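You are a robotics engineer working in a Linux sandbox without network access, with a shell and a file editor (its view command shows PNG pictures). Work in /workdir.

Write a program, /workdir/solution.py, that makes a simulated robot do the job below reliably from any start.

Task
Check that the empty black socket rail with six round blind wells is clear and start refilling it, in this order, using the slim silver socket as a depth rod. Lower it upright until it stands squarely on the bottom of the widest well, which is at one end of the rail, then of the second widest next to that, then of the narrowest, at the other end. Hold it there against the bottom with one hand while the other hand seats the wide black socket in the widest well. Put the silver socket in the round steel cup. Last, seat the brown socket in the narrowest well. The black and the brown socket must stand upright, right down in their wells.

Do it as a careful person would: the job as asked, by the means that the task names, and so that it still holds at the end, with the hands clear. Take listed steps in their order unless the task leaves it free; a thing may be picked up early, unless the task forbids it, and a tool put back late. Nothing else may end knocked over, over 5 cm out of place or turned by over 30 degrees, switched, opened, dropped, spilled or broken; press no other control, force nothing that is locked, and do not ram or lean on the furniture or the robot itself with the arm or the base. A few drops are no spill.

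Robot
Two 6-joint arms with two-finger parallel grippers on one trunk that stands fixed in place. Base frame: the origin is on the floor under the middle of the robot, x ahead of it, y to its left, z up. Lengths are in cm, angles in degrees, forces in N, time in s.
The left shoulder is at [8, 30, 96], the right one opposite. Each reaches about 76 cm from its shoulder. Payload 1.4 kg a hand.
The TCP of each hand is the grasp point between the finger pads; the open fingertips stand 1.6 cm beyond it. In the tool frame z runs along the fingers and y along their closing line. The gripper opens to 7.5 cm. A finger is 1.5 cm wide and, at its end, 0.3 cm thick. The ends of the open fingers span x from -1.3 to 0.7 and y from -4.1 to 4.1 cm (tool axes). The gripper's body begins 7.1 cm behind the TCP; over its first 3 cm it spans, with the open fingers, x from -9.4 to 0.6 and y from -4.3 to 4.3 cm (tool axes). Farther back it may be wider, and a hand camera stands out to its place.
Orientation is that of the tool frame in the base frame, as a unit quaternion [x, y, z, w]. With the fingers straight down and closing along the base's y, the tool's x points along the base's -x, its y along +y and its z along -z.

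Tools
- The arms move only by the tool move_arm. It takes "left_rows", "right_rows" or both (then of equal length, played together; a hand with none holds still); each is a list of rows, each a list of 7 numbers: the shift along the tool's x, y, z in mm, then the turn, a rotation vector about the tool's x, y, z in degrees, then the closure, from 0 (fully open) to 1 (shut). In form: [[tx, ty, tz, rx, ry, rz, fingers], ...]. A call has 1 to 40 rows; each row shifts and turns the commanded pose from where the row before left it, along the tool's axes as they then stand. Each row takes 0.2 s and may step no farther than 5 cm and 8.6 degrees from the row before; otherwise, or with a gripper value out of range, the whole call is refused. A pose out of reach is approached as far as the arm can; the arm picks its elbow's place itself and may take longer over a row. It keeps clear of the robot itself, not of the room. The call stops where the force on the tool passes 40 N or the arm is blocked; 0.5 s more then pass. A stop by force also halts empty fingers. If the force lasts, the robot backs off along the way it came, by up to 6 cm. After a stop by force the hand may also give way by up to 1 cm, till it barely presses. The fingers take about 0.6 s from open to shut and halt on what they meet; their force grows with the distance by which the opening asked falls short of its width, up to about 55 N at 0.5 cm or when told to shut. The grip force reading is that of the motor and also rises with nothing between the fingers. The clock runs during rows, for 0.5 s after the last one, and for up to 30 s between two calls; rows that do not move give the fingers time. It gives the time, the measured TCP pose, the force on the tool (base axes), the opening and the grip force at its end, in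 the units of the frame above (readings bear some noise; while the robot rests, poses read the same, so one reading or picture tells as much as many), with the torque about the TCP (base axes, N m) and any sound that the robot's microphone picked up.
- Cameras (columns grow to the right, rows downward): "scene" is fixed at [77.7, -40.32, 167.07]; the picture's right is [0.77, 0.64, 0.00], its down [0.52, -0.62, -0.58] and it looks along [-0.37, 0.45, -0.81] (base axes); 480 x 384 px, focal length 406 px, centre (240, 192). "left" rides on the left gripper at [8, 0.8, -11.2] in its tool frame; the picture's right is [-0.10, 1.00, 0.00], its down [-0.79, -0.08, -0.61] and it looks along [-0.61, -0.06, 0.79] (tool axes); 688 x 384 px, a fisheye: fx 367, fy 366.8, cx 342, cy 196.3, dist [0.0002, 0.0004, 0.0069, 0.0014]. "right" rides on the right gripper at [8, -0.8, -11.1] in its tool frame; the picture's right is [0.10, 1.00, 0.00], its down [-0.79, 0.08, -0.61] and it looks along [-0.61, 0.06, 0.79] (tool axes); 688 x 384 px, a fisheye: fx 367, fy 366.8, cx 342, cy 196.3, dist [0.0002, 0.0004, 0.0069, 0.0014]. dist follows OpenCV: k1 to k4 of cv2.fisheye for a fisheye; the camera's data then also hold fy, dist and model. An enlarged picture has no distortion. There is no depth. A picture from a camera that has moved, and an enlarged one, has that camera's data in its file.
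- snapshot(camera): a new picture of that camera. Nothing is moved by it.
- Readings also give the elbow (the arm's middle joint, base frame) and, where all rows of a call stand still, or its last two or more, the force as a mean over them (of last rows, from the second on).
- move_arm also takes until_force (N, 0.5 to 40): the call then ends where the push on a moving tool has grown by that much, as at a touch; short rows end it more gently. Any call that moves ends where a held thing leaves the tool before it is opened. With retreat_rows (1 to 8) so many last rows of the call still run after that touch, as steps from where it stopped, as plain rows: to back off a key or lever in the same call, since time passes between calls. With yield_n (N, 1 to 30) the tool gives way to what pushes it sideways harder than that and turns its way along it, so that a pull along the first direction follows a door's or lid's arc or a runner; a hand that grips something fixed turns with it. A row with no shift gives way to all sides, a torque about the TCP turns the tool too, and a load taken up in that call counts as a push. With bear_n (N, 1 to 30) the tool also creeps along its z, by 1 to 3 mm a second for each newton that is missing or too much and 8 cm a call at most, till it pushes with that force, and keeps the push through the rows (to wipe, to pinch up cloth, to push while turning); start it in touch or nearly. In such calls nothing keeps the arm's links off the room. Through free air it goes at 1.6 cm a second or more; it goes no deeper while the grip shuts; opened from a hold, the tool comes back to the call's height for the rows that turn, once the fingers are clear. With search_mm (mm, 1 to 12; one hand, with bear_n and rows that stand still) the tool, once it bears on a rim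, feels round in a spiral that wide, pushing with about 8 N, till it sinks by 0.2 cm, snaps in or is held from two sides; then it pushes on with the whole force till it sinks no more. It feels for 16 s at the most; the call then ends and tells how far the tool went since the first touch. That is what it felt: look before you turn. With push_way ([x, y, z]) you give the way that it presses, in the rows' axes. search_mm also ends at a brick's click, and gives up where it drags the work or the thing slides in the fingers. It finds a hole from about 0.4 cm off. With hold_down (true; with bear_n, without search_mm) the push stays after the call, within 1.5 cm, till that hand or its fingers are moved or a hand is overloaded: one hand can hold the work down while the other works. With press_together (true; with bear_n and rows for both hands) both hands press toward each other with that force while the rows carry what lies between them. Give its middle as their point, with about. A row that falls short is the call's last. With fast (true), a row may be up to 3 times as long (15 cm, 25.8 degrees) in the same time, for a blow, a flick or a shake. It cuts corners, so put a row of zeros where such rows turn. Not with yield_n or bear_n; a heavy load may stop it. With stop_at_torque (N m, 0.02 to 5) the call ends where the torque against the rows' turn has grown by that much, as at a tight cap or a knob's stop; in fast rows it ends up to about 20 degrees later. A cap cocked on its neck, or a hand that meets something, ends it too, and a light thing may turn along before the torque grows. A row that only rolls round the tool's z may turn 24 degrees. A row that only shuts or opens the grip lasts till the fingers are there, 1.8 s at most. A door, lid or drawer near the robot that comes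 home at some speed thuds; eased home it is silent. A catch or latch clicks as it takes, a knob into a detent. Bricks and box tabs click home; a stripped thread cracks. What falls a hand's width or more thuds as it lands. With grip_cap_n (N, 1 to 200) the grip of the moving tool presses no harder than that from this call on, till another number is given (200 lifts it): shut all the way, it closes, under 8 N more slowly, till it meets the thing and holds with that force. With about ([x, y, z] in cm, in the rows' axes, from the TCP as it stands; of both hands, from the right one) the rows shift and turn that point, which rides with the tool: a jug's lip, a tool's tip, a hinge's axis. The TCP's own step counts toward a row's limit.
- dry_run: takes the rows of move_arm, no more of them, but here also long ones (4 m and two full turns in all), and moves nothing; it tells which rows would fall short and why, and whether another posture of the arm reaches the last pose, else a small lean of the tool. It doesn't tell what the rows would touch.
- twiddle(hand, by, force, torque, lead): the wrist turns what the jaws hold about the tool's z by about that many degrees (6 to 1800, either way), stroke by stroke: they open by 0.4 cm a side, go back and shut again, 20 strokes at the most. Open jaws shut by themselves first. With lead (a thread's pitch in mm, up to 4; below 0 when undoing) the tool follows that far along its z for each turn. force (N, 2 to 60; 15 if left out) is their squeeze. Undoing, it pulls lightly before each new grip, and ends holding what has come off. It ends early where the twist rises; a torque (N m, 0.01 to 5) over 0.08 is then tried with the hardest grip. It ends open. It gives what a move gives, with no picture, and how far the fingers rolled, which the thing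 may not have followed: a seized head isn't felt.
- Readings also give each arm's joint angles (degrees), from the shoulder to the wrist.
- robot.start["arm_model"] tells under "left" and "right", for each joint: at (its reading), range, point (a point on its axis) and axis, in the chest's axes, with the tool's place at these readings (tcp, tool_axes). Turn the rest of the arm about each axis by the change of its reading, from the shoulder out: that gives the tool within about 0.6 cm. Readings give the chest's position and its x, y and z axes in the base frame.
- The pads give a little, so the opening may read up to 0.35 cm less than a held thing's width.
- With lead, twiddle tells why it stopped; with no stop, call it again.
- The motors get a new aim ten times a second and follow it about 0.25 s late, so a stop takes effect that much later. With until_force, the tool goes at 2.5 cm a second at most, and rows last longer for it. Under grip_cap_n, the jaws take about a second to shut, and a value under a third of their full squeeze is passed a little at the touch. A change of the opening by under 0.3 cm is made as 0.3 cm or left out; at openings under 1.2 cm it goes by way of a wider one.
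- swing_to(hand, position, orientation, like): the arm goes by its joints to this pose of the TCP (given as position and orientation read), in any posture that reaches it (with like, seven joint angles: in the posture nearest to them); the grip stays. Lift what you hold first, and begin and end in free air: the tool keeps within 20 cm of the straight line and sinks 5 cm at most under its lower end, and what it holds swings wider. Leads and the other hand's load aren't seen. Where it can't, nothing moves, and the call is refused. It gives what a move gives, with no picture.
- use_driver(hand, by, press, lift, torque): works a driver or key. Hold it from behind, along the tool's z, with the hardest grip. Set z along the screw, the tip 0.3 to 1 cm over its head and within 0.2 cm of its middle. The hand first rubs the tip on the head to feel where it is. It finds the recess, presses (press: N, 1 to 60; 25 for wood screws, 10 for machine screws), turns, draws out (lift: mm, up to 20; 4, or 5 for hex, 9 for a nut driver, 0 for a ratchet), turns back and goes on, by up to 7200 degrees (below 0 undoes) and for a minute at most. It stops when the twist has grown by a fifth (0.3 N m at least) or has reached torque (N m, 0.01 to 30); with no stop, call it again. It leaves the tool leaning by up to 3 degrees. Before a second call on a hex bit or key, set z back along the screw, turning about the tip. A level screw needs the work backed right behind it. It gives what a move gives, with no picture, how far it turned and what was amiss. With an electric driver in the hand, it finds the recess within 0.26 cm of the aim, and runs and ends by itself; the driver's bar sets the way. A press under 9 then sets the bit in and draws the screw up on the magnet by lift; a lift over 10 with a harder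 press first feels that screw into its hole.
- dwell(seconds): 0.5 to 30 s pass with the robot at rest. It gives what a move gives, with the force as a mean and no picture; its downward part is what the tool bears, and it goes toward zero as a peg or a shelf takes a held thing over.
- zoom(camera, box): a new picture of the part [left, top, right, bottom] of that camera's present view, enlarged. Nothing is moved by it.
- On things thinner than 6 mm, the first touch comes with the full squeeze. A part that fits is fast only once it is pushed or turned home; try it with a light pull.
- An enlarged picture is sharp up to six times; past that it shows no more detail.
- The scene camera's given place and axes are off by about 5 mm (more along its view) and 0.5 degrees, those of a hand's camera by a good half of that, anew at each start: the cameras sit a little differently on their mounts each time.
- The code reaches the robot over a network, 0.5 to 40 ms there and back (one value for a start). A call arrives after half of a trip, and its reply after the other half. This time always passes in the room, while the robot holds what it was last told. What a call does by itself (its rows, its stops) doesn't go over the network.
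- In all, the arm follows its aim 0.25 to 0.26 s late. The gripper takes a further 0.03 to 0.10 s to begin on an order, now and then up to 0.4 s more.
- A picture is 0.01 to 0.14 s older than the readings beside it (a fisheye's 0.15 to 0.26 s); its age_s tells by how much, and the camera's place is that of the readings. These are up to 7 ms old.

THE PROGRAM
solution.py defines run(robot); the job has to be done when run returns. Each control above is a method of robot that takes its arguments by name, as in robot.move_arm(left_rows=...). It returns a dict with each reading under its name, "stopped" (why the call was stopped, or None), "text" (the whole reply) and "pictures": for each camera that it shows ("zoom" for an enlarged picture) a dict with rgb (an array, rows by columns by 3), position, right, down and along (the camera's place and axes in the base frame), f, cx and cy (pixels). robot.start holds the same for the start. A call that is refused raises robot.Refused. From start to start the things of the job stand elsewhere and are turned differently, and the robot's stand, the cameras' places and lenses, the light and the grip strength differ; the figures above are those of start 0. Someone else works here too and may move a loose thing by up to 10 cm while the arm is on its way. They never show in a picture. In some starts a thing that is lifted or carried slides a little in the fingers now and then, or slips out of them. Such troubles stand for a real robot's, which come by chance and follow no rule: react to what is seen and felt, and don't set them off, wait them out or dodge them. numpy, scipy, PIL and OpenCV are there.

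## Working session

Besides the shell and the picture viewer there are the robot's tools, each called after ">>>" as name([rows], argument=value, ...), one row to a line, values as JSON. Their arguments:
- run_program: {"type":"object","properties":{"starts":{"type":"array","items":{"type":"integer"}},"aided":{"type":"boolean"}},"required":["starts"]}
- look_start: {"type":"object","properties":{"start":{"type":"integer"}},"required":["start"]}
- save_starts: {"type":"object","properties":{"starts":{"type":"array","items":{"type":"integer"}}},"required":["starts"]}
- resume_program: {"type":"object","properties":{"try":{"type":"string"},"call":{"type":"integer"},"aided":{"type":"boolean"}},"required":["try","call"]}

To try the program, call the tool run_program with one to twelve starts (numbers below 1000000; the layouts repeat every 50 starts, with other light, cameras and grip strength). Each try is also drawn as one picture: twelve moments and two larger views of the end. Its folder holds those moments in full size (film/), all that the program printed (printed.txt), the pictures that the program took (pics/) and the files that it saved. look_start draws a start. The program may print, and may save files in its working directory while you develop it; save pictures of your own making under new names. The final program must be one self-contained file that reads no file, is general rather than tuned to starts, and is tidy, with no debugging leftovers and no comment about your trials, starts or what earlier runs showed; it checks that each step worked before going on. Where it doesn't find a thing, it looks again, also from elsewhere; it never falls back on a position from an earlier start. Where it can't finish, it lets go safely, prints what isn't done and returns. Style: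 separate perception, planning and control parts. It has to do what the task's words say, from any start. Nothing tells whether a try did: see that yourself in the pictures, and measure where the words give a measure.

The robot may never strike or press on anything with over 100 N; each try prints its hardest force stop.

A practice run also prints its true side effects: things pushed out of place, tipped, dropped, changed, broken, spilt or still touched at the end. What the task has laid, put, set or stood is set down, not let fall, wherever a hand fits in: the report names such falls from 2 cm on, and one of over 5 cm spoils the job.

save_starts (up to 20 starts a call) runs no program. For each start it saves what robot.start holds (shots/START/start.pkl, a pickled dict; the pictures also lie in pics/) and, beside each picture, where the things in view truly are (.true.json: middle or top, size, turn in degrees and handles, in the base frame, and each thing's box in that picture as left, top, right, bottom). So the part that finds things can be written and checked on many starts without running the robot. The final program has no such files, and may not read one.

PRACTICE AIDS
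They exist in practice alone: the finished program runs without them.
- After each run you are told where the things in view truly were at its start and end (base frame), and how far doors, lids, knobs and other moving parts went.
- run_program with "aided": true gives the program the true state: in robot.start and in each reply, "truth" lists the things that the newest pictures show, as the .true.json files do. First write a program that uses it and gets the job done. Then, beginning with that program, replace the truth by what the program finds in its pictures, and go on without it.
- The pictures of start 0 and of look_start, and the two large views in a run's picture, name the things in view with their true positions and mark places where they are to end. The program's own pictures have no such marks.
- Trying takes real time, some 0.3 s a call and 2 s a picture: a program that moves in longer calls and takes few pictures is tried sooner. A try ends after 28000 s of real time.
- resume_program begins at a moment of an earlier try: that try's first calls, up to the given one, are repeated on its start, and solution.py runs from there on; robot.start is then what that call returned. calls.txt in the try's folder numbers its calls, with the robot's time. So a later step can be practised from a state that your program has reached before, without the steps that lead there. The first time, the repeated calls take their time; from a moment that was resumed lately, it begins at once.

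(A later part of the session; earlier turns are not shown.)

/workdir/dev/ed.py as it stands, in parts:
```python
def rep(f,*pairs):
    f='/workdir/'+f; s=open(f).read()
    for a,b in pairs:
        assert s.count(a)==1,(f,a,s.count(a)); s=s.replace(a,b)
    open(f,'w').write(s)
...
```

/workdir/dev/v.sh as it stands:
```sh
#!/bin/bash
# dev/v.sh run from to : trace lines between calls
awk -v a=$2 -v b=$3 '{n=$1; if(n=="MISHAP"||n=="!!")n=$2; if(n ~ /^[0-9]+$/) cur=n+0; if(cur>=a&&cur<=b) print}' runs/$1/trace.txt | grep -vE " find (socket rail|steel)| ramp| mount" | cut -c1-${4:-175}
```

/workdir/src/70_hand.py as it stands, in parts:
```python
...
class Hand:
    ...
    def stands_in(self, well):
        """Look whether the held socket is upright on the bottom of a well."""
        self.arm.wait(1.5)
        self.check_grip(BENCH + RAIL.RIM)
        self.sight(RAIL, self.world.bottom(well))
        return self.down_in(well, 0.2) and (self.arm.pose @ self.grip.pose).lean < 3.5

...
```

>>> run_program(starts=[276,277,278,279,280,281,282,283,284,285,287,288], aided=true)

```text
start 276: the program ran to its end; ended at 363 s after 309 calls; force stops 0; side effects: none; picture: runs/039_start276/film.png
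truly, at the start (base frame, cm): deep socket middle [42.9, 9.5, 88.5], turned -61.0 degrees; 21 mm well of the 14 to 21 mm rail top [57.0, 11.9, 86.4], turned -120.0 degrees; 19 mm well of the 14 to 21 mm rail top [55.2, 8.8, 86.4], turned -120.0 degrees; 14 mm well of the 14 to 21 mm rail top [48.8, -2.3, 86.4], turned -120.0 degrees; impact socket middle [51.8, 18.1, 87.5], turned -109.0 degrees; steel parts cup middle [62.2, -18.4, 88.5], turned -6.0 degrees; wrench socket middle [45.5, -15.6, 88.0], turned 134.0 degrees; angle iron middle [34.5, -31.3, 87.5], turned -90.0 degrees; box of staples middle [36.5, 41.0, 87.7], turned -80.0 degrees; tape measure middle [48.9, -41.8, 89.5], turned -50.0 degrees; wire wheel middle [48.0, 49.5, 98.5], turned to 0.0 degrees (shut 0.0, open 360.0); wire wheel eye shield middle [38.4, 49.5, 107.3], turned to -0.0 degrees (shut 0.0, open 70.0); socket rail middle [53.0, 5.0, 87.1], turned -120.0 degrees; ratchet strap middle [76.4, -31.9, 89.5], turned -60.0 degrees; bench grinder cord middle [75.1, 41.2, 90.0]; club hammer middle [70.3, -46.9, 87.9], turned 177.0 degrees
truly, at the end (base frame, cm): deep socket middle [62.8, -18.3, 88.8], turned -94.0 degrees; 21 mm well of the 14 to 21 mm rail top [57.0, 11.9, 86.4], turned -120.0 degrees; 19 mm well of the 14 to 21 mm rail top [55.2, 8.8, 86.4], turned -120.0 degrees; 14 mm well of the 14 to 21 mm rail top [48.7, -2.3, 86.4], turned -120.0 degrees; impact socket middle [56.8, 11.9, 87.9], turned -116.0 degrees; steel parts cup middle [62.2, -18.4, 88.5], turned -6.0 degrees; wrench socket middle [48.5, -2.3, 88.4], turned 146.0 degrees; angle iron middle [34.5, -31.3, 87.5], turned -90.0 degrees; box of staples middle [36.5, 41.0, 87.7], turned -80.0 degrees; wire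 wheel eye shield middle [38.4, 49.5, 107.3], turned to -0.0 degrees (shut 0.0, open 70.0); tape measure middle [48.9, -41.8, 89.5], turned -50.0 degrees; wire wheel middle [48.0, 49.5, 98.5], turned to 0.0 degrees (shut 0.0, open 360.0); socket rail middle [53.0, 5.0, 87.1], turned -120.0 degrees
truly, parts that move: wire wheel turns from 0 (shut) to 360 (open) degrees: 0 at the start, 0 to 0 on the way, 0 at the end; wire wheel eye shield turns from 0 (shut) to 70 (open) degrees: -0 at the start, -0 to -0 on the way, -0 at the end

start 277: the program ran to its end; ended at 411 s after 342 calls; force stops 0; side effects: none; picture: runs/039_start277/film.png
truly, at the start (base frame, cm): deep socket middle [50.6, 7.9, 88.5], turned -124.0 degrees; 21 mm well of the 14 to 21 mm rail top [72.0, 16.9, 86.4], turned -120.0 degrees; 19 mm well of the 14 to 21 mm rail top [70.2, 13.8, 86.4], turned -120.0 degrees; 14 mm well of the 14 to 21 mm rail top [63.8, 2.7, 86.4], turned -120.0 degrees; impact socket middle [52.4, 26.6, 87.5], turned -138.0 degrees; steel parts cup middle [66.5, -23.9, 88.5], turned 85.0 degrees; wrench socket middle [61.5, -4.7, 88.0], turned 120.0 degrees; angle iron middle [49.5, -26.3, 87.5], turned -90.0 degrees; box of staples middle [51.5, 46.0, 87.7], turned -80.0 degrees; tape measure middle [63.9, -36.8, 89.5], turned -50.0 degrees; wire wheel eye shield middle [53.4, 54.5, 107.3], turned to -0.0 degrees (shut 0.0, open 70.0); socket rail middle [68.0, 10.0, 87.1], turned -120.0 degrees; wire wheel middle [63.0, 54.5, 98.5], turned to 0.0 degrees (shut 0.0, open 360.0); grinder switch middle [56.1, 66.0, 89.6], turned to -0.0 degrees (shut 0.0, open 50.0)
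truly, at the end (base frame, cm): deep socket middle [66.8, -24.3, 88.8], turned -175.0 degrees; 21 mm well of the 14 to 21 mm rail top [72.0, 16.9, 86.4], turned -120.0 degrees; 19 mm well of the 14 to 21 mm rail top [70.2, 13.7, 86.4], turned -120.0 degrees; 14 mm well of the 14 to 21 mm rail top [63.8, 2.6, 86.4], turned -120.0 degrees; impact socket middle [72.1, 16.8, 87.9], turned -148.0 degrees; steel parts cup middle [66.5, -23.9, 88.5], turned 85.0 degrees; wrench socket middle [63.7, 2.6, 88.4], turned 113.0 degrees; angle iron middle [49.5, -26.3, 87.5], turned -90.0 degrees; box of staples middle [51.5, 46.0, 87.7], turned -80.0 degrees; wire wheel eye shield middle [53.4, 54.5, 107.3], turned to -0.0 degrees (shut 0.0, open 70.0); tape measure middle [63.9, -36.8, 89.5], turned -50.0 degrees; wire wheel middle [63.0, 54.5, 98.5], turned to 0.0 degrees (shut 0.0, open 360.0)
truly, parts that move: wire wheel eye shield turns from 0 (shut) to 70 (open) degrees: -0 at the start, -0 to -0 on the way, -0 at the end; wire wheel turns from 0 (shut) to 360 (open) degrees: 0 at the start, 0 to 0 on the way, 0 at the end; grinder switch turns from 0 (shut) to 50 (open) degrees: -0 at the start, -0 to -0 on the way, -0 at the end

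start 278: the program ran to its end; ended at 431 s after 374 calls; force stops 0; side effects: none; picture: runs/039_start278/film.png
truly, at the start (base frame, cm): deep socket middle [47.0, -10.0, 88.5], turned -92.0 degrees; 21 mm well of the 14 to 21 mm rail top [62.0, 6.9, 86.4], turned -120.0 degrees; 19 mm well of the 14 to 21 mm rail top [60.2, 3.8, 86.4], turned -120.0 degrees; 14 mm well of the 14 to 21 mm rail top [53.8, -7.3, 86.4], turned -120.0 degrees; impact socket middle [44.2, 8.7, 87.5], turned 41.0 degrees; steel parts cup middle [56.4, -34.6, 88.5], turned 47.0 degrees; wrench socket middle [45.3, -20.0, 88.0], turned -106.0 degrees; angle iron middle [39.5, -36.3, 87.5], turned -90.0 degrees; box of staples middle [41.5, 36.0, 87.7], turned -80.0 degrees; wire wheel eye shield middle [43.4, 44.5, 107.3], turned to -0.0 degrees (shut 0.0, open 70.0); wire wheel middle [53.0, 44.5, 98.5], turned to 0.0 degrees (shut 0.0, open 360.0); tape measure middle [53.9, -46.8, 89.5], turned -50.0 degrees; grinder switch middle [46.1, 56.0, 89.6], turned to -0.0 degrees (shut 0.0, open 50.0); socket rail middle [58.0, 0.0, 87.1], turned -120.0 degrees; grinding wheel middle [53.0, 67.5, 98.5], turned to 0.0 degrees (shut 0.0, open 360.0)
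truly, at the end (base frame, cm): deep socket middle [56.2, -34.6, 88.8], turned -113.0 degrees; 21 mm well of the 14 to 21 mm rail top [62.2, 6.8, 86.4], turned -121.0 degrees; 19 mm well of the 14 to 21 mm rail top [60.3, 3.7, 86.4], turned -121.0 degrees; 14 mm well of the 14 to 21 mm rail top [53.8, -7.3, 86.4], turned -121.0 degrees; impact socket middle [62.3, 6.8, 87.9], turned 34.0 degrees; steel parts cup middle [56.4, -34.6, 88.5], turned 47.0 degrees; wrench socket middle [53.8, -7.4, 88.4], turned -96.0 degrees; wire wheel eye shield middle [43.4, 44.5, 107.3], turned to -0.0 degrees (shut 0.0, open 70.0); box of staples middle [41.5, 36.0, 87.7], turned -80.0 degrees; angle iron middle [39.5, -36.3, 87.5], turned -90.0 degrees; wire wheel middle [53.0, 44.5, 98.5], turned to 0.0 degrees (shut 0.0, open 360.0); tape measure middle [53.9, -46.8, 89.5], turned -50.0 degrees; grinder switch middle [46.1, 56.0, 89.6], turned to -0.0 degrees (shut 0.0, open 50.0); socket rail middle [58.1, -0.1, 87.1], turned -121.0 degrees; grinding wheel middle [53.0, 67.5, 98.5], turned to 0.0 degrees (shut 0.0, open 360.0)
truly, parts that move: wire wheel eye shield turns from 0 (shut) to 70 (open) degrees: -0 at the start, -0 to -0 on the way, -0 at the end; wire wheel turns from 0 (shut) to 360 (open) degrees: 0 at the start, 0 to 0 on the way, 0 at the end; grinder switch turns from 0 (shut) to 50 (open) degrees: -0 at the start, -0 to -0 on the way, -0 at the end; grinding wheel turns from 0 (shut) to 360 (open) degrees: 0 at the start, 0 to 0 on the way, 0 at the end

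start 279: the program ran to its end; ended at 442 s after 368 calls; force stops 0; side effects: none; picture: runs/039_start279/film.png
truly, at the start (base frame, cm): deep socket middle [50.3, 9.5, 88.5], turned 162.0 degrees; 21 mm well of the 14 to 21 mm rail top [67.0, 6.9, 86.4], turned -120.0 degrees; 19 mm well of the 14 to 21 mm rail top [65.2, 3.8, 86.4], turned -120.0 degrees; 14 mm well of the 14 to 21 mm rail top [58.8, -7.3, 86.4], turned -120.0 degrees; impact socket middle [68.5, 18.2, 87.5], turned 43.0 degrees; steel parts cup middle [81.3, -21.7, 88.5], turned 131.0 degrees; wrench socket middle [48.8, -7.6, 88.0], turned -114.0 degrees; angle iron middle [44.5, -36.3, 87.5], turned -90.0 degrees; box of staples middle [46.5, 36.0, 87.7], turned -80.0 degrees; wire wheel eye shield middle [48.4, 44.5, 107.3], turned to -0.0 degrees (shut 0.0, open 70.0); wire wheel middle [58.0, 44.5, 98.5], turned to 0.0 degrees (shut 0.0, open 360.0); tape measure middle [58.9, -46.8, 89.5], turned -50.0 degrees; grinder switch middle [51.1, 56.0, 89.6], turned to -0.0 degrees (shut 0.0, open 50.0); socket rail middle [63.0, 0.0, 87.1], turned -120.0 degrees; grinding wheel eye shield middle [48.4, 67.5, 107.3], turned to -0.0 degrees (shut 0.0, open 70.0); grinding wheel middle [58.0, 67.5, 98.5], turned to 0.0 degrees (shut 0.0, open 360.0)
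truly, at the end (base frame, cm): deep socket middle [78.3, -22.3, 88.8], turned 146.0 degrees; 21 mm well of the 14 to 21 mm rail top [67.2, 6.7, 86.4], turned -121.0 degrees; 19 mm well of the 14 to 21 mm rail top [65.3, 3.6, 86.4], turned -121.0 degrees; 14 mm well of the 14 to 21 mm rail top [58.7, -7.4, 86.4], turned -121.0 degrees; impact socket middle [67.2, 6.8, 87.9], turned 27.0 degrees; steel parts cup middle [81.3, -21.7, 88.5], turned 132.0 degrees; wrench socket middle [58.7, -7.4, 88.4], turned -120.0 degrees; angle iron middle [44.5, -36.3, 87.5], turned -90.0 degrees; wire wheel eye shield middle [48.4, 44.5, 107.3], turned to -0.0 degrees (shut 0.0, open 70.0); box of staples middle [46.5, 36.0, 87.7], turned -80.0 degrees; wire wheel middle [58.0, 44.5, 98.5], turned to 0.0 degrees (shut 0.0, open 360.0); tape measure middle [58.9, -46.8, 89.5], turned -50.0 degrees; grinder switch middle [51.1, 56.0, 89.6], turned to -0.0 degrees (shut 0.0, open 50.0); grinding wheel eye shield middle [48.4, 67.5, 107.3], turned to -0.0 degrees (shut 0.0, open 70.0)
truly, parts that move: wire wheel eye shield turns from 0 (shut) to 70 (open) degrees: -0 at the start, -0 to -0 on the way, -0 at the end; wire wheel turns from 0 (shut) to 360 (open) degrees: 0 at the start, 0 to 0 on the way, 0 at the end; grinder switch turns from 0 (shut) to 50 (open) degrees: -0 at the start, -0 to -0 on the way, -0 at the end; grinding wheel eye shield turns from 0 (shut) to 70 (open) degrees: -0 at the start, -0 to -0 on the way, -0 at the end; grinding wheel turns from 0 (shut) to 360 (open) degrees: 0 at the start, 0 to 0 on the way, 0 at the end

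start 280: the program ran to its end; ended at 385 s after 320 calls; force stops 0; side effects: none; picture: runs/039_start280/film.png
truly, at the start (base frame, cm): deep socket middle [42.2, 3.3, 88.5], turned -175.0 degrees; 21 mm well of the 14 to 21 mm rail top [62.0, 6.9, 86.4], turned -120.0 degrees; 19 mm well of the 14 to 21 mm rail top [60.2, 3.8, 86.4], turned -120.0 degrees; 14 mm well of the 14 to 21 mm rail top [53.8, -7.3, 86.4], turned -120.0 degrees; impact socket middle [43.2, 18.3, 87.5], turned 90.0 degrees; steel parts cup middle [53.5, -31.7, 88.5], turned -70.0 degrees; wrench socket middle [46.0, -14.5, 88.0], turned 27.0 degrees; angle iron middle [39.5, -36.3, 87.5], turned -90.0 degrees; box of staples middle [41.5, 36.0, 87.7], turned -80.0 degrees; wire wheel eye shield middle [43.4, 44.5, 107.3], turned to -0.0 degrees (shut 0.0, open 70.0); wire wheel middle [53.0, 44.5, 98.5], turned to 0.0 degrees (shut 0.0, open 360.0); tape measure middle [53.9, -46.8, 89.5], turned -50.0 degrees; grinder switch middle [46.1, 56.0, 89.6], turned to -0.0 degrees (shut 0.0, open 50.0); socket rail middle [58.0, 0.0, 87.1], turned -120.0 degrees; grinding wheel eye shield middle [43.4, 67.5, 107.3], turned to -0.0 degrees (shut 0.0, open 70.0)
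truly, at the end (base frame, cm): deep socket middle [53.4, -31.7, 88.8], turned 145.0 degrees; 21 mm well of the 14 to 21 mm rail top [62.3, 6.8, 86.4], turned -121.0 degrees; 19 mm well of the 14 to 21 mm rail top [60.4, 3.6, 86.4], turned -121.0 degrees; 14 mm well of the 14 to 21 mm rail top [53.8, -7.3, 86.4], turned -121.0 degrees; impact socket middle [62.4, 6.7, 87.9], turned 89.0 degrees; steel parts cup middle [53.5, -31.7, 88.5], turned -71.0 degrees; wrench socket middle [53.6, -7.4, 88.4], turned 35.0 degrees; wire wheel eye shield middle [43.4, 44.5, 107.3], turned to -0.0 degrees (shut 0.0, open 70.0); box of staples middle [41.5, 36.0, 87.7], turned -80.0 degrees; angle iron middle [39.5, -36.3, 87.5], turned -90.0 degrees; wire wheel middle [53.0, 44.5, 98.5], turned to 0.0 degrees (shut 0.0, open 360.0); grinder switch middle [46.1, 56.0, 89.6], turned to -0.0 degrees (shut 0.0, open 50.0); tape measure middle [53.9, -46.8, 89.5], turned -50.0 degrees; grinding wheel eye shield middle [43.4, 67.5, 107.3], turned to -0.0 degrees (shut 0.0, open 70.0); grinding wheel middle [53.0, 67.5, 98.5], turned to 0.0 degrees (shut 0.0, open 360.0); socket rail middle [58.2, -0.1, 87.1], turned -121.0 degrees
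truly, parts that move: wire wheel eye shield turns from 0 (shut) to 70 (open) degrees: -0 at the start, -0 to -0 on the way, -0 at the end; wire wheel turns from 0 (shut) to 360 (open) degrees: 0 at the start, 0 to 0 on the way, 0 at the end; grinder switch turns from 0 (shut) to 50 (open) degrees: -0 at the start, -0 to -0 on the way, -0 at the end; grinding wheel eye shield turns from 0 (shut) to 70 (open) degrees: -0 at the start, -0 to -0 on the way, -0 at the end; grinding wheel turns from 0 (shut) to 360 (open) degrees: 0 at the start, 0 to 0 on the way, 0 at the end
259 Mishap: the brown socket is not where it was.

start 281: the program ran to its end; ended at 811 s after 546 calls; force stops 0; side effects: none; picture: runs/039_start281/film.png
truly, at the start (base frame, cm): deep socket middle [45.0, 5.9, 88.5], turned 21.0 degrees; 21 mm well of the 14 to 21 mm rail top [67.0, 11.9, 86.4], turned -120.0 degrees; 19 mm well of the 14 to 21 mm rail top [65.2, 8.8, 86.4], turned -120.0 degrees; 14 mm well of the 14 to 21 mm rail top [58.8, -2.3, 86.4], turned -120.0 degrees; impact socket middle [51.5, 30.6, 87.5], turned -88.0 degrees; steel parts cup middle [72.2, -27.2, 88.5], turned 158.0 degrees; wrench socket middle [64.5, -7.5, 88.0], turned -90.0 degrees; angle iron middle [44.5, -31.3, 87.5], turned -90.0 degrees; box of staples middle [46.5, 41.0, 87.7], turned -80.0 degrees; tape measure middle [58.9, -41.8, 89.5], turned -50.0 degrees; wire wheel eye shield middle [48.4, 49.5, 107.3], turned to -0.0 degrees (shut 0.0, open 70.0); wire wheel middle [58.0, 49.5, 98.5], turned to 0.0 degrees (shut 0.0, open 360.0); grinder switch middle [51.1, 61.0, 89.6], turned to -0.0 degrees (shut 0.0, open 50.0); socket rail middle [63.0, 5.0, 87.1],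 turned -120.0 degrees
truly, at the end (base frame, cm): deep socket middle [72.0, -27.0, 88.8], turned 148.0 degrees; 21 mm well of the 14 to 21 mm rail top [67.0, 11.6, 86.4], turned -118.0 degrees; 19 mm well of the 14 to 21 mm rail top [65.3, 8.4, 86.4], turned -118.0 degrees; 14 mm well of the 14 to 21 mm rail top [59.2, -3.0, 86.4], turned -118.0 degrees; impact socket middle [67.0, 11.4, 87.9], turned -105.0 degrees; steel parts cup middle [72.2, -27.2, 88.5], turned 158.0 degrees; wrench socket middle [59.1, -2.9, 88.4], turned -85.0 degrees; angle iron middle [44.5, -31.3, 87.5], turned -90.0 degrees; box of staples middle [46.5, 41.0, 87.7], turned -80.0 degrees; wire wheel eye shield middle [48.4, 49.5, 107.3], turned to -0.0 degrees (shut 0.0, open 70.0); tape measure middle [58.9, -41.8, 89.5], turned -50.0 degrees; wire wheel middle [58.0, 49.5, 98.5], turned to 0.0 degrees (shut 0.0, open 360.0); grinder switch middle [51.1, 61.0, 89.6], turned to -0.0 degrees (shut 0.0, open 50.0)
truly, parts that move: wire wheel eye shield turns from 0 (shut) to 70 (open) degrees: -0 at the start, -0 to -0 on the way, -0 at the end; wire wheel turns from 0 (shut) to 360 (open) degrees: 0 at the start, 0 to 0 on the way, 0 at the end; grinder switch turns from 0 (shut) to 50 (open) degrees: -0 at the start, -0 to -0 on the way, -0 at the end; grinding wheel eye shield turns from 0 (shut) to 70 (open) degrees: -0 at the start, -0 to -0 on the way, -0 at the end
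156 Mishap: the right arm stopped: stopped in row 6 (right hand): the held thing left the tool; the commanded pose is now the measured one.
205 Mishap: the right arm stopped: stopped in row 9 (right hand): the held thing left the tool; the commanded pose is now the measured one.
480 Mishap: the brown socket is not where it was.

start 282: the program ran to its end; ended at 543 s after 469 calls; force stops 0; side effects: none; picture: runs/039_start282/film.png
truly, at the start (base frame, cm): deep socket middle [43.0, -6.2, 88.5], turned -122.0 degrees; 21 mm well of the 14 to 21 mm rail top [67.0, 1.9, 86.4], turned -120.0 degrees; 19 mm well of the 14 to 21 mm rail top [65.2, -1.2, 86.4], turned -120.0 degrees; 14 mm well of the 14 to 21 mm rail top [58.8, -12.3, 86.4], turned -120.0 degrees; impact socket middle [52.4, 15.0, 87.5], turned -134.0 degrees; steel parts cup middle [68.5, -27.0, 88.5], turned -24.0 degrees; wrench socket middle [51.6, -23.9, 88.0], turned -132.0 degrees; angle iron middle [44.5, -41.3, 87.5], turned -90.0 degrees; box of staples middle [46.5, 31.0, 87.7], turned -80.0 degrees; wire wheel eye shield middle [48.4, 39.5, 107.3], turned to -0.0 degrees (shut 0.0, open 70.0); tape measure middle [58.9, -51.8, 89.5], turned -50.0 degrees; grinder switch middle [51.1, 51.0, 89.6], turned to -0.0 degrees (shut 0.0, open 50.0); wire wheel middle [58.0, 39.5, 98.5], turned to 0.0 degrees (shut 0.0, open 360.0); socket rail middle [63.0, -5.0, 87.1], turned -120.0 degrees; grinding wheel middle [58.0, 62.5, 98.5], turned to 0.0 degrees (shut 0.0, open 360.0)
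truly, at the end (base frame, cm): deep socket middle [68.1, -27.3, 88.8], turned -144.0 degrees; 21 mm well of the 14 to 21 mm rail top [66.7, 2.0, 86.4], turned -119.0 degrees; 19 mm well of the 14 to 21 mm rail top [64.9, -1.2, 86.4], turned -119.0 degrees; 14 mm well of the 14 to 21 mm rail top [58.7, -12.4, 86.4], turned -119.0 degrees; impact socket middle [66.5, 2.0, 87.9], turned -152.0 degrees; steel parts cup middle [68.5, -27.0, 88.5], turned -24.0 degrees; wrench socket middle [58.4, -12.4, 88.4], turned -120.0 degrees; wire wheel eye shield middle [48.4, 39.5, 107.3], turned to -0.0 degrees (shut 0.0, open 70.0); box of staples middle [46.5, 31.0, 87.7], turned -80.0 degrees; angle iron middle [44.5, -41.3, 87.5], turned -90.0 degrees; wire wheel middle [58.0, 39.5, 98.5], turned to 0.0 degrees (shut 0.0, open 360.0); grinder switch middle [51.1, 51.0, 89.6], turned to -0.0 degrees (shut 0.0, open 50.0); tape measure middle [58.9, -51.8, 89.5], turned -50.0 degrees; socket rail middle [62.8, -5.0, 87.1], turned -119.0 degrees; grinding wheel middle [58.0, 62.5, 98.5], turned to 0.0 degrees (shut 0.0, open 360.0)
truly, parts that move: wire wheel eye shield turns from 0 (shut) to 70 (open) degrees: -0 at the start, -0 to -0 on the way, -0 at the end; grinder switch turns from 0 (shut) to 50 (open) degrees: -0 at the start, -0 to -0 on the way, -0 at the end; wire wheel turns from 0 (shut) to 360 (open) degrees: 0 at the start, 0 to 0 on the way, 0 at the end; grinding wheel turns from 0 (shut) to 360 (open) degrees: 0 at the start, 0 to 0 on the way, 0 at the end
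196 Mishap: the silver socket does not stand squarely on the bottom of the well.
241 Mishap: the silver socket does not stand squarely on the bottom of the well.

start 283: the program ran to its end; ended at 357 s after 311 calls; force stops 0; side effects: none; picture: runs/039_start283/film.png
truly, at the start (base frame, cm): deep socket middle [43.3, 12.8, 88.5], turned 40.0 degrees; 21 mm well of the 14 to 21 mm rail top [57.0, 6.9, 86.4], turned -120.0 degrees; 19 mm well of the 14 to 21 mm rail top [55.2, 3.8, 86.4], turned -120.0 degrees; 14 mm well of the 14 to 21 mm rail top [48.8, -7.3, 86.4], turned -120.0 degrees; impact socket middle [45.4, 26.1, 87.5], turned 84.0 degrees; steel parts cup middle [64.9, -19.2, 88.5], turned 176.0 degrees; wrench socket middle [39.7, -5.4, 88.0], turned 138.0 degrees; angle iron middle [34.5, -36.3, 87.5], turned -90.0 degrees; box of staples middle [36.5, 36.0, 87.7], turned -80.0 degrees; wire wheel middle [48.0, 44.5, 98.5], turned to 0.0 degrees (shut 0.0, open 360.0); tape measure middle [48.9, -46.8, 89.5], turned -50.0 degrees; bench grinder cord middle [75.1, 36.2, 90.0]; socket rail middle [53.0, 0.0, 87.1], turned -120.0 degrees; ratchet strap middle [76.4, -36.9, 89.5], turned -60.0 degrees; grinding wheel middle [48.0, 67.5, 98.5], turned to 0.0 degrees (shut 0.0, open 360.0); bench grinder plug middle [86.7, 27.0, 110.0], turned -90.0 degrees
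truly, at the end (base frame, cm): deep socket middle [65.2, -19.4, 88.8], turned 4.0 degrees; 21 mm well of the 14 to 21 mm rail top [56.8, 6.7, 86.4], turned -120.0 degrees; 19 mm well of the 14 to 21 mm rail top [55.0, 3.5, 86.4], turned -120.0 degrees; 14 mm well of the 14 to 21 mm rail top [48.6, -7.6, 86.4], turned -120.0 degrees; impact socket middle [56.7, 6.6, 87.9], turned 65.0 degrees; steel parts cup middle [64.9, -19.2, 88.5], turned 177.0 degrees; wrench socket middle [48.5, -7.5, 88.4], turned 133.0 degrees; wire wheel eye shield middle [38.4, 44.5, 107.3], turned to -0.0 degrees (shut 0.0, open 70.0); box of staples middle [36.5, 36.0, 87.7], turned -80.0 degrees; angle iron middle [34.5, -36.3, 87.5], turned -90.0 degrees; wire wheel middle [48.0, 44.5, 98.5], turned to 0.0 degrees (shut 0.0, open 360.0); tape measure middle [48.9, -46.8, 89.5], turned -50.0 degrees; grinding wheel eye shield middle [38.4, 67.5, 107.3], turned to -0.0 degrees (shut 0.0, open 70.0); socket rail middle [52.8, -0.3, 87.1], turned -120.0 degrees; grinding wheel middle [48.0, 67.5, 98.5], turned to 0.0 degrees (shut 0.0, open 360.0)
truly, parts that move: wire wheel turns from 0 (shut) to 360 (open) degrees: 0 at the start, 0 to 0 on the way, 0 at the end; grinding wheel turns from 0 (shut) to 360 (open) degrees: 0 at the start, 0 to 0 on the way, 0 at the end; grinding wheel eye shield turns from 0 (shut) to 70 (open) degrees: -0 at the start, -0 to -0 on the way, -0 at the end; wire wheel eye shield turns from 0 (shut) to 70 (open) degrees: -0 at the start, -0 to -0 on the way, -0 at the end

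start 284: the program ran to its end; ended at 389 s after 332 calls; force stops 0; side effects: none; picture: runs/039_start284/film.png
truly, at the start (base frame, cm): deep socket middle [40.5, 5.9, 88.5], turned 160.0 degrees; 21 mm well of the 14 to 21 mm rail top [62.0, 6.9, 86.4], turned -120.0 degrees; 19 mm well of the 14 to 21 mm rail top [60.2, 3.8, 86.4], turned -120.0 degrees; 14 mm well of the 14 to 21 mm rail top [53.8, -7.3, 86.4], turned -120.0 degrees; impact socket middle [49.0, 19.8, 87.5], turned 159.0 degrees; steel parts cup middle [61.1, -34.1, 88.5], turned -85.0 degrees; wrench socket middle [41.4, -2.9, 88.0], turned 76.0 degrees; angle iron middle [39.5, -36.3, 87.5], turned -90.0 degrees; box of staples middle [41.5, 36.0, 87.7], turned -80.0 degrees; wire wheel eye shield middle [43.4, 44.5, 107.3], turned to -0.0 degrees (shut 0.0, open 70.0); wire wheel middle [53.0, 44.5, 98.5], turned to 0.0 degrees (shut 0.0, open 360.0); tape measure middle [53.9, -46.8, 89.5], turned -50.0 degrees; grinder switch middle [46.1, 56.0, 89.6], turned to -0.0 degrees (shut 0.0, open 50.0); socket rail middle [58.0, 0.0, 87.1], turned -120.0 degrees; grinding wheel eye shield middle [43.4, 67.5, 107.3], turned to -0.0 degrees (shut 0.0, open 70.0); grinding wheel middle [53.0, 67.5, 98.5], turned to 0.0 degrees (shut 0.0, open 360.0)
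truly, at the end (base frame, cm): deep socket middle [61.3, -34.2, 88.8], turned 112.0 degrees; 21 mm well of the 14 to 21 mm rail top [62.0, 7.0, 86.4], turned -120.0 degrees; 19 mm well of the 14 to 21 mm rail top [60.2, 3.8, 86.4], turned -120.0 degrees; 14 mm well of the 14 to 21 mm rail top [53.9, -7.3, 86.4], turned -120.0 degrees; impact socket middle [61.9, 6.9, 87.9], turned 150.0 degrees; steel parts cup middle [61.1, -34.1, 88.5], turned -85.0 degrees; wrench socket middle [53.8, -7.4, 88.4], turned 62.0 degrees; angle iron middle [39.5, -36.3, 87.5], turned -90.0 degrees; wire wheel eye shield middle [43.4, 44.5, 107.3], turned to -0.0 degrees (shut 0.0, open 70.0); box of staples middle [41.5, 36.0, 87.7], turned -80.0 degrees; wire wheel middle [53.0, 44.5, 98.5], turned to 0.0 degrees (shut 0.0, open 360.0); tape measure middle [53.9, -46.8, 89.5], turned -50.0 degrees; grinder switch middle [46.1, 56.0, 89.6], turned to -0.0 degrees (shut 0.0, open 50.0); grinding wheel eye shield middle [43.4, 67.5, 107.3], turned to -0.0 degrees (shut 0.0, open 70.0); socket rail middle [58.1, 0.0, 87.1], turned -120.0 degrees
truly, parts that move: wire wheel eye shield turns from 0 (shut) to 70 (open) degrees: -0 at the start, -0 to -0 on the way, -0 at the end; wire wheel turns from 0 (shut) to 360 (open) degrees: 0 at the start, 0 to 0 on the way, 0 at the end; grinder switch turns from 0 (shut) to 50 (open) degrees: -0 at the start, -0 to -0 on the way, -0 at the end; grinding wheel eye shield turns from 0 (shut) to 70 (open) degrees: -0 at the start, -0 to -0 on the way, -0 at the end; grinding wheel turns from 0 (shut) to 360 (open) degrees: 0 at the start, 0 to 0 on the way, 0 at the end

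start 285: the program ran to its end; ended at 378 s after 327 calls; force stops 0; side effects: none; picture: runs/039_start285/film.png
truly, at the start (base frame, cm): deep socket middle [39.8, -5.0, 88.5], turned -38.0 degrees; 21 mm well of the 14 to 21 mm rail top [62.0, 6.9, 86.4], turned -120.0 degrees; 19 mm well of the 14 to 21 mm rail top [60.2, 3.8, 86.4], turned -120.0 degrees; 14 mm well of the 14 to 21 mm rail top [53.8, -7.3, 86.4], turned -120.0 degrees; impact socket middle [37.9, 16.4, 87.5], turned -90.0 degrees; steel parts cup middle [55.0, -32.7, 88.5], turned 109.0 degrees; wrench socket middle [44.4, -26.5, 88.0], turned 54.0 degrees; angle iron middle [39.5, -36.3, 87.5], turned -90.0 degrees; box of staples middle [41.5, 36.0, 87.7], turned -80.0 degrees; wire wheel eye shield middle [43.4, 44.5, 107.3], turned to -0.0 degrees (shut 0.0, open 70.0); wire wheel middle [53.0, 44.5, 98.5], turned to 0.0 degrees (shut 0.0, open 360.0); tape measure middle [53.9, -46.8, 89.5], turned -50.0 degrees; grinder switch middle [46.1, 56.0, 89.6], turned to -0.0 degrees (shut 0.0, open 50.0); socket rail middle [58.0, 0.0, 87.1], turned -120.0 degrees; grinding wheel eye shield middle [43.4, 67.5, 107.3], turned to -0.0 degrees (shut 0.0, open 70.0); grinding wheel middle [53.0, 67.5, 98.5], turned to 0.0 degrees (shut 0.0, open 360.0)
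truly, at the end (base frame, cm): deep socket middle [55.0, -32.7, 88.8], turned -79.0 degrees; 21 mm well of the 14 to 21 mm rail top [62.0, 7.0, 86.4], turned -120.0 degrees; 19 mm well of the 14 to 21 mm rail top [60.2, 3.8, 86.4], turned -120.0 degrees; 14 mm well of the 14 to 21 mm rail top [53.8, -7.3, 86.4], turned -120.0 degrees; impact socket middle [62.2, 7.0, 87.9], turned -88.0 degrees; steel parts cup middle [55.0, -32.7, 88.5], turned 109.0 degrees; wrench socket middle [53.9, -7.4, 88.4], turned 75.0 degrees; angle iron middle [39.5, -36.3, 87.5], turned -90.0 degrees; wire wheel eye shield middle [43.4, 44.5, 107.3], turned to -0.0 degrees (shut 0.0, open 70.0); box of staples middle [41.5, 36.0, 87.7], turned -80.0 degrees; wire wheel middle [53.0, 44.5, 98.5], turned to 0.0 degrees (shut 0.0, open 360.0); tape measure middle [53.9, -46.8, 89.5], turned -50.0 degrees; grinder switch middle [46.1, 56.0, 89.6], turned to -0.0 degrees (shut 0.0, open 50.0); grinding wheel eye shield middle [43.4, 67.5, 107.3], turned to -0.0 degrees (shut 0.0, open 70.0); socket rail middle [58.0, 0.0, 87.1], turned -120.0 degrees
truly, parts that move: wire wheel eye shield turns from 0 (shut) to 70 (open) degrees: -0 at the start, -0 to -0 on the way, -0 at the end; wire wheel turns from 0 (shut) to 360 (open) degrees: 0 at the start, 0 to 0 on the way, 0 at the end; grinder switch turns from 0 (shut) to 50 (open) degrees: -0 at the start, -0 to -0 on the way, -0 at the end; grinding wheel eye shield turns from 0 (shut) to 70 (open) degrees: -0 at the start, -0 to -0 on the way, -0 at the end; grinding wheel turns from 0 (shut) to 360 (open) degrees: 0 at the start, 0 to 0 on the way, 0 at the end

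start 287: the program ran to its end; ended at 425 s after 343 calls; force stops 0; side effects: none; picture: runs/039_start287/film.png
truly, at the start (base frame, cm): deep socket middle [47.3, 6.6, 88.5], turned 23.0 degrees; 21 mm well of the 14 to 21 mm rail top [62.0, 6.9, 86.4], turned -120.0 degrees; 19 mm well of the 14 to 21 mm rail top [60.2, 3.8, 86.4], turned -120.0 degrees; 14 mm well of the 14 to 21 mm rail top [53.8, -7.3, 86.4], turned -120.0 degrees; impact socket middle [43.6, 14.0, 87.5], turned 57.0 degrees; steel parts cup middle [64.2, -32.7, 88.5], turned 95.0 degrees; wrench socket middle [56.8, -16.2, 88.0], turned 65.0 degrees; angle iron middle [39.5, -36.3, 87.5], turned -90.0 degrees; box of staples middle [41.5, 36.0, 87.7], turned -80.0 degrees; wire wheel eye shield middle [43.4, 44.5, 107.3], turned to -0.0 degrees (shut 0.0, open 70.0); wire wheel middle [53.0, 44.5, 98.5], turned to 0.0 degrees (shut 0.0, open 360.0); tape measure middle [53.9, -46.8, 89.5], turned -50.0 degrees; grinder switch middle [46.1, 56.0, 89.6], turned to -0.0 degrees (shut 0.0, open 50.0); socket rail middle [58.0, 0.0, 87.1], turned -120.0 degrees; grinding wheel eye shield middle [43.4, 67.5, 107.3], turned to -0.0 degrees (shut 0.0, open 70.0); grinding wheel middle [53.0, 67.5, 98.5], turned to 0.0 degrees (shut 0.0, open 360.0)
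truly, at the end (base frame, cm): deep socket middle [64.4, -32.9, 88.8], turned -23.0 degrees; 21 mm well of the 14 to 21 mm rail top [62.0, 6.9, 86.4], turned -120.0 degrees; 19 mm well of the 14 to 21 mm rail top [60.2, 3.7, 86.4], turned -120.0 degrees; 14 mm well of the 14 to 21 mm rail top [53.8, -7.4, 86.4], turned -120.0 degrees; impact socket middle [62.0, 7.0, 87.9], turned 56.0 degrees; steel parts cup middle [64.2, -32.7, 88.5], turned 95.0 degrees; wrench socket middle [53.8, -7.5, 88.4], turned 84.0 degrees; angle iron middle [39.5, -36.3, 87.5], turned -90.0 degrees; wire wheel eye shield middle [43.4, 44.5, 107.3], turned to -0.0 degrees (shut 0.0, open 70.0); box of staples middle [41.5, 36.0, 87.7], turned -80.0 degrees; wire wheel middle [53.0, 44.5, 98.5], turned to 0.0 degrees (shut 0.0, open 360.0); tape measure middle [53.9, -46.8, 89.5], turned -50.0 degrees; grinder switch middle [46.1, 56.0, 89.6], turned to -0.0 degrees (shut 0.0, open 50.0); grinding wheel eye shield middle [43.4, 67.5, 107.3], turned to -0.0 degrees (shut 0.0, open 70.0); socket rail middle [58.0, -0.1, 87.1], turned -120.0 degrees; grinding wheel middle [53.0, 67.5, 98.5], turned to 0.0 degrees (shut 0.0, open 360.0)
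truly, parts that move: wire wheel eye shield turns from 0 (shut) to 70 (open) degrees: -0 at the start, -0 to -0 on the way, -0 at the end; wire wheel turns from 0 (shut) to 360 (open) degrees: 0 at the start, 0 to 0 on the way, 0 at the end; grinder switch turns from 0 (shut) to 50 (open) degrees: -0 at the start, -0 to -0 on the way, -0 at the end; grinding wheel eye shield turns from 0 (shut) to 70 (open) degrees: -0 at the start, -0 to -0 on the way, -0 at the end; grinding wheel turns from 0 (shut) to 360 (open) degrees: 0 at the start, 0 to 0 on the way, 0 at the end
274 Mishap: the brown socket is not where it was.

start 288: the program ran to its end; ended at 389 s after 335 calls; force stops 0; side effects: none; picture: runs/039_start288/film.png
truly, at the start (base frame, cm): deep socket middle [45.0, -6.2, 88.5], turned -154.0 degrees; 21 mm well of the 14 to 21 mm rail top [62.0, 11.9, 86.4], turned -120.0 degrees; 19 mm well of the 14 to 21 mm rail top [60.2, 8.8, 86.4], turned -120.0 degrees; 14 mm well of the 14 to 21 mm rail top [53.8, -2.3, 86.4], turned -120.0 degrees; impact socket middle [38.8, 16.1, 87.5], turned 131.0 degrees; steel parts cup middle [57.6, -25.6, 88.5], turned 146.0 degrees; wrench socket middle [56.8, -8.8, 88.0], turned 25.0 degrees; angle iron middle [39.5, -31.3, 87.5], turned -90.0 degrees; box of staples middle [41.5, 41.0, 87.7], turned -80.0 degrees; wire wheel middle [53.0, 49.5, 98.5], turned to 0.0 degrees (shut 0.0, open 360.0); tape measure middle [53.9, -41.8, 89.5], turned -50.0 degrees; wire wheel eye shield middle [43.4, 49.5, 107.3], turned to -0.0 degrees (shut 0.0, open 70.0); socket rail middle [58.0, 5.0, 87.1], turned -120.0 degrees; grinder switch middle [46.1, 61.0, 89.6], turned to -0.0 degrees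 (shut 0.0, open 50.0); bench grinder cord middle [80.1, 41.2, 90.0]
truly, at the end (base frame, cm): deep socket middle [57.9, -25.5, 88.8], turned 178.0 degrees; 21 mm well of the 14 to 21 mm rail top [62.1, 11.9, 86.4], turned -120.0 degrees; 19 mm well of the 14 to 21 mm rail top [60.2, 8.8, 86.4], turned -120.0 degrees; 14 mm well of the 14 to 21 mm rail top [53.8, -2.3, 86.4], turned -120.0 degrees; impact socket middle [62.2, 12.0, 87.9], turned 136.0 degrees; steel parts cup middle [57.6, -25.6, 88.5], turned 146.0 degrees; wrench socket middle [53.8, -2.3, 88.4], turned 32.0 degrees; angle iron middle [39.5, -31.3, 87.5], turned -90.0 degrees; box of staples middle [41.5, 41.0, 87.7], turned -80.0 degrees; wire wheel eye shield middle [43.4, 49.5, 107.3], turned to -0.0 degrees (shut 0.0, open 70.0); tape measure middle [53.9, -41.8, 89.5], turned -50.0 degrees; wire wheel middle [53.0, 49.5, 98.5], turned to 0.0 degrees (shut 0.0, open 360.0); grinder switch middle [46.1, 61.0, 89.6], turned to -0.0 degrees (shut 0.0, open 50.0); socket rail middle [58.0, 5.0, 87.1], turned -120.0 degrees
truly, parts that move: wire wheel turns from 0 (shut) to 360 (open) degrees: 0 at the start, 0 to 0 on the way, 0 at the end; wire wheel eye shield turns from 0 (shut) to 70 (open) degrees: -0 at the start, -0 to -0 on the way, -0 at the end; grinder switch turns from 0 (shut) to 50 (open) degrees: -0 at the start, -0 to -0 on the way, -0 at the end; grinding wheel eye shield turns from 0 (shut) to 70 (open) degrees: -0 at the start, -0 to -0 on the way, -0 at the end
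```

```bash
cd /workdir; grep -E "END|MISHAP|shunt" runs/039_start281/trace.txt | cut -c1-135; echo; dev/v.sh 039_start282 178 292 150 | grep -E "END|MISHAP|sink|grip|sight r socket" | cut -c1-150 | grep -vE "sh 0.8[0-9] w"
```

```text
 35 END pick left t=47.9 silver socket [45.2  6.  90.8] 0 rel [-8.03 15.92  2.3 ] silver [-8.03 15.92  2.3 ] 0 
 70 END sound left t=86.0 silver socket [67.2 12.1 88.9] 1 rel [ 8.25 -0.09  0.4 ] silver [ 8.25 -0.09  0.4 ] 1 
106 END sound left t=124.3 silver socket [65.3  8.6 88.9] 1 rel [ 4.27 -0.19  0.4 ] silver [ 4.27 -0.19  0.4 ] 1 
132 END stand left t=159.1 silver socket [48.3  2.9 88.5] 0 rel [-9.17 11.68  0.  ] silver [-9.17 11.68  0.  ] 0 
154 END pick right t=190.7 silver socket [48.3  3.2 90.7] 0 rel [-8.91 11.83  2.2 ] silver [-8.91 11.83  2.2 ] 0 
156 END sound right t=194.3 silver socket [52.   2.  88.5] 0 rel [-8.1   8.03  0.  ] silver [-8.1   8.03  0.  ] 0 EXC
MISHAP 156 Mishap: the right arm stopped: stopped in row 6 (right hand): the held thing left the tool; the commanded pose is now the me
203 END pick right t=306.0 silver socket [52.1  2.2 90.7] 0 rel [-7.87  8.04  2.2 ] silver [-7.87  8.04  2.2 ] 0 
205 END sound right t=310.2 silver socket [50.9  7.2 86.7] 90 rel [-3.61 12.12 -1.8 ] silver [-3.61 12.12 -1.8 ] 90 EXC
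MISHAP 205 Mishap: the right arm stopped: stopped in row 9 (right hand): the held thing left the tool; the commanded pose is now the me
  shunt (array([50.72,  8.73, 87.75]), array([49.72, -9.99, 87.75]), 'turn 7 tilt 40')
247 END pick right t=405.9 silver socket [51.   7.4 88.9] 90 rel [-3.39 12.13  0.4 ] silver [-3.39 12.13  0.4 ] 90 
264 END let_down right t=427.4 silver socket [ 50.2 -11.4  86.7] 90 rel [-20.37   4.01  -1.8 ] silver [-20.37   4.01  -1.8 ] 90 
304 END pick right t=493.5 silver socket [ 50.2 -11.4  88.7] 90 rel [-20.37   4.01   0.2 ] silver [-20.37   4.01   0.2 ] 90 
330 END stand right t=528.3 silver socket [50.  -8.2 88.5] 0 rel [-17.63   5.69   0.  ] silver [-17.63   5.69   0.  ] 0 
360 END pick right t=583.6 silver socket [50.  -8.3 90.8] 0 rel [-17.72   5.64   2.3 ] silver [-17.72   5.64   2.3 ] 0 
388 END sound right t=612.3 silver socket [59.5 -2.8 88.9] 1 rel [-8.41 -0.17  0.4 ] silver [-8.41 -0.17  0.4 ] 1 
407 END pick left t=633.9 black socket [51.4 30.6 89.5] 1 rel [17.28 22.67  2.  ] silver [-8.41 -0.17  0.4 ] 1 
437 END seat left t=665.6 black socket [67.1 11.5 87.9] 0 rel [ 7.88 -0.12  0.4 ] silver [-8.32 -0.12  0.4 ] 1 
474 END put_in_cup right t=714.4 silver socket [ 72.  -27.   88.8] 0 rel [-23.82 -22.52   0.3 ] silver [-23.82 -22.52   0.3 ] 0 
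480 END pick right t=723.5 silver socket [ 72.  -27.   88.8] 0 rel [-23.82 -22.52   0.3 ] silver [-23.82 -22.52   0.3 ] 0 EXC
MISHAP 480 Mishap: the brown socket is not where it was.
513 END pick right t=772.8 brown socket [55.7 -7.7 89.9] 0 rel [-14.43   0.94   1.9 ] silver [-23.82 -22.52   0.3 ] 0 
543 END seat right t=802.3 brown socket [59.1 -2.9 88.4] 0 rel [-8.46  0.15  0.4 ] silver [-23.68 -22.56   0.3 ] 0 

  183 sink r 9 calls load [0. 0. 0.] miss [ 0.12  0.01 -1.01] 0.2
  193 sink r 10 calls load [-1.56 -0.65 -1.99] miss [-0.35 -0.14  0.16] 1.1
  195 grip  r silver sc 0.78/0.88 mer 0.23/0.28 sh 0.32 w 1.36 foot [ 2.58 -0.01  3.42] d [ 0.12 -0.01 -0.07] 3.5 lean 3.6 true 1 est-true [ 0.15 -0.2
  196 sight r socket sc 0.67 sh 0.89 ppc  40 tipz 86.37 d [-0.    0.13  0.17] [0.3 0.2 0. ] err [-0.94 -1.12 -0.71] [-3.   2.3 -0. ] 
196 END sound right t=231.9 silver socket [ 58.9 -12.1  88.9] 1 rel [-8.25  0.09  0.4 ] silver [-8.25  0.09  0.4 ] 1 EXC
MISHAP 196 Mishap: the silver socket does not stand squarely on the bottom of the well.
  214 grip  r silver sc 0.86/0.92 mer 0.62/0.68 sh 0.74 w 1.36 foot [ 2.51 -0.01  3.46] d [-0.07  0.    0.04] 2.2 lean 0.6 true 0 est-true [0.57 0.04 
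  215 sight r socket sc 0.81 sh 1.00 ppc  21 tipz 90.69 d [-0.43 -0.25 -0.51] [-0.   0.6  0.9] err [-0.99 -0.92 -0.94] [-2.6  1.9 -0.5] 
  218 grip  r silver sc 0.89/0.89 mer 0.65/0.65 sh 0.73 w 1.36 foot [ 2.51 -0.    3.46] d [-0.  0. -0.] 0.0 lean 0.1 true 0 est-true [ 0.07 -0.06 -0.0
  219 sight r socket sc 0.85 sh 0.92 ppc  48 tipz 91.01 d [-0.   0.   0.1] [0.1 0.1 0. ] err [-0.99 -0.92 -0.83] [-2.7  2.  -0.4] 
  221 grip  r silver sc 0.78/0.83 mer 0.57/0.61 sh 0.73 w 1.36 foot [ 2.47 -0.    3.47] d [-0.05  0.    0.01] 1.6 lean 0.2 true 2 est-true [0.09 0.02 
  222 sight r socket sc 0.81 sh 0.94 ppc  44 tipz 89.05 d [ 0.   -0.04 -0.  ] [ 0.2  0.1 -0.1] err [-0.99 -0.96 -0.84] [-2.7  2.1 -0.1] 
  228 sink r 6 calls load [0. 0. 0.] miss [ 0.11  0.06 -1.03] 0.2
  238 sink r 10 calls load [-1.54 -0.58 -1.98] miss [-0.4  -0.19  0.13] 1.2
  240 grip  r silver sc 0.69/0.92 mer 0.21/0.29 sh 0.32 w 1.36 foot [ 2.58 -0.01  3.43] d [ 0.11 -0.01 -0.04] 3.9 lean 3.9 true 2 est-true [ 0.05  0.2
  241 sight r socket sc 0.68 sh 0.90 ppc  40 tipz 86.35 d [ 0.12 -0.22  0.14] [ 0.2  0.2 -0.2] err [-0.87 -1.18 -0.7 ] [-2.8  2.2  0.1] 
241 END sound right t=286.1 silver socket [ 59.1 -12.4  88.9] 2 rel [-8.36 -0.32  0.4 ] silver [-8.36 -0.32  0.4 ] 2 EXC
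MISHAP 241 Mishap: the silver socket does not stand squarely on the bottom of the well.
  259 grip  r silver sc 0.84/0.90 mer 0.60/0.67 sh 0.74 w 1.36 foot [ 2.51 -0.01  3.47] d [-0.07  0.    0.04] 2.2 lean 1.2 true 1 est-true [ 0.62 -0.0
  260 sight r socket sc 0.81 sh 1.00 ppc  22 tipz 91.08 d [-0.47 -0.17 -0.52] [-0.1  0.5  1. ] err [-0.99 -0.88 -0.94] [-2.5  1.8 -0.5] 
  265 grip  r silver sc 0.91/0.92 mer 0.67/0.67 sh 0.73 w 1.36 foot [ 2.51 -0.    3.46] d [-0.  0. -0.] 0.0 lean 1.1 true 1 est-true [ 0.07  0.23 -0.1
  266 sight r socket sc 0.86 sh 0.93 ppc  45 tipz 90.67 d [ 0.1  -0.3   0.13] [ 0.2  0.1 -0.2] err [-0.89 -1.18 -0.81] [-2.6  1.8 -0.3] 
  268 grip  r silver sc 0.76/0.81 mer 0.56/0.59 sh 0.74 w 1.36 foot [ 2.49 -0.    3.48] d [-0.02  0.    0.02] 0.2 lean 0.8 true 1 est-true [ 0.24 -0.0
  269 sight r socket sc 0.79 sh 0.88 ppc  45 tipz 89.08 d [-0.01 -0.03 -0.03] [-0.   0.4 -0.2] err [-0.91 -1.21 -0.84] [-2.5  2.2 -0.1] 
  274 sink r 5 calls load [0. 0. 0.] miss [ 0.09 -0.01 -0.88] 0.1
  283 sink r 9 calls load [-1.56 -0.65 -1.99] miss [-0.29 -0.17  0.15] 0.9
  285 grip  r silver sc 0.83/0.87 mer 0.26/0.28 sh 0.32 w 1.36 foot [ 2.5  -0.01  3.47] d [ 0.01 -0.   -0.01] 0.1 lean 0.3 true 0 est-true [ 0.12 -0.0
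  286 sight r socket sc 0.66 sh 0.90 ppc  41 tipz 86.31 d [0.14 0.01 0.06] [-0.1 -0.5  0.3] err [-0.76 -1.21 -0.79] [-2.5  1.8 -0.4] 
287 END sound right t=338.8 silver socket [ 58.8 -12.3  88.9] 0 rel [-8.34  0.04  0.4 ] silver [-8.34  0.04  0.4 ] 0 
```

```bash
cd /workdir; python3 - <<'E'
import sys; sys.path.insert(0,'dev')
from ed import rep
rep('src/70_hand.py',("(self.arm.pose @ self.grip.pose).lean < 3.5","(self.arm.pose @ self.grip.pose).lean < 4"))
E
dev/build.sh final; awk 'length>110' solution.py; python3 -m pyflakes solution.py 2>&1 | head; grep -nE "truth|pickle|open\(['\"]|imwrite|trace|TODO|start [0-9]|debug" solution.py; grep -n "print(" solution.py; cat src/00_head.py; md5sum solution.py
```

```text
1632 dev/prog.py
python3.13: No module named pyflakes
1117:        radius = min(6.5, 0.6 + 3 * np.sqrt(np.trace(self.arm.cov[:3, :3]) / 3))
1537:                print(f"Mishap: {mishap}.")
1632:        print(f"Gave up ({failure}). Not done: " + "; ".join(name for name, _ in job.to_do) + ".")
"""Sound three wells of the socket rail with the silver socket, then seat two sockets.

The arms are soft and their readings are a centimetre or two off, so all fine work is done
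by eye. Each thing has a model of its edges, which is fitted to enlarged pictures. The scene
camera finds the things; a hand's camera then tells where that hand, and the socket in it,
truly are in relation to them. Touch is felt as a hand that stops following its command.

Lengths are in cm, in the base frame unless another is named.
"""
from collections import namedtuple
from contextlib import suppress
from copy import copy
from itertools import product

import cv2
import numpy as np
from scipy.ndimage import gaussian_filter1d
from scipy.spatial.transform import Rotation

BENCH = 86.0                              # height of the bench top
WORK_AREA = ((28, 88), (-46, 42))         # the part of it that is searched, in x and y


class Mishap(Exception):
    """A step did not work out; it may be tried again, once the `lost` things have been found."""

    def __init__(self, text, *lost):
        super().__init__(text)
        self.lost = list(lost)


9c22ed40a1c42727bdf34c43adb6ea9d  solution.py
```

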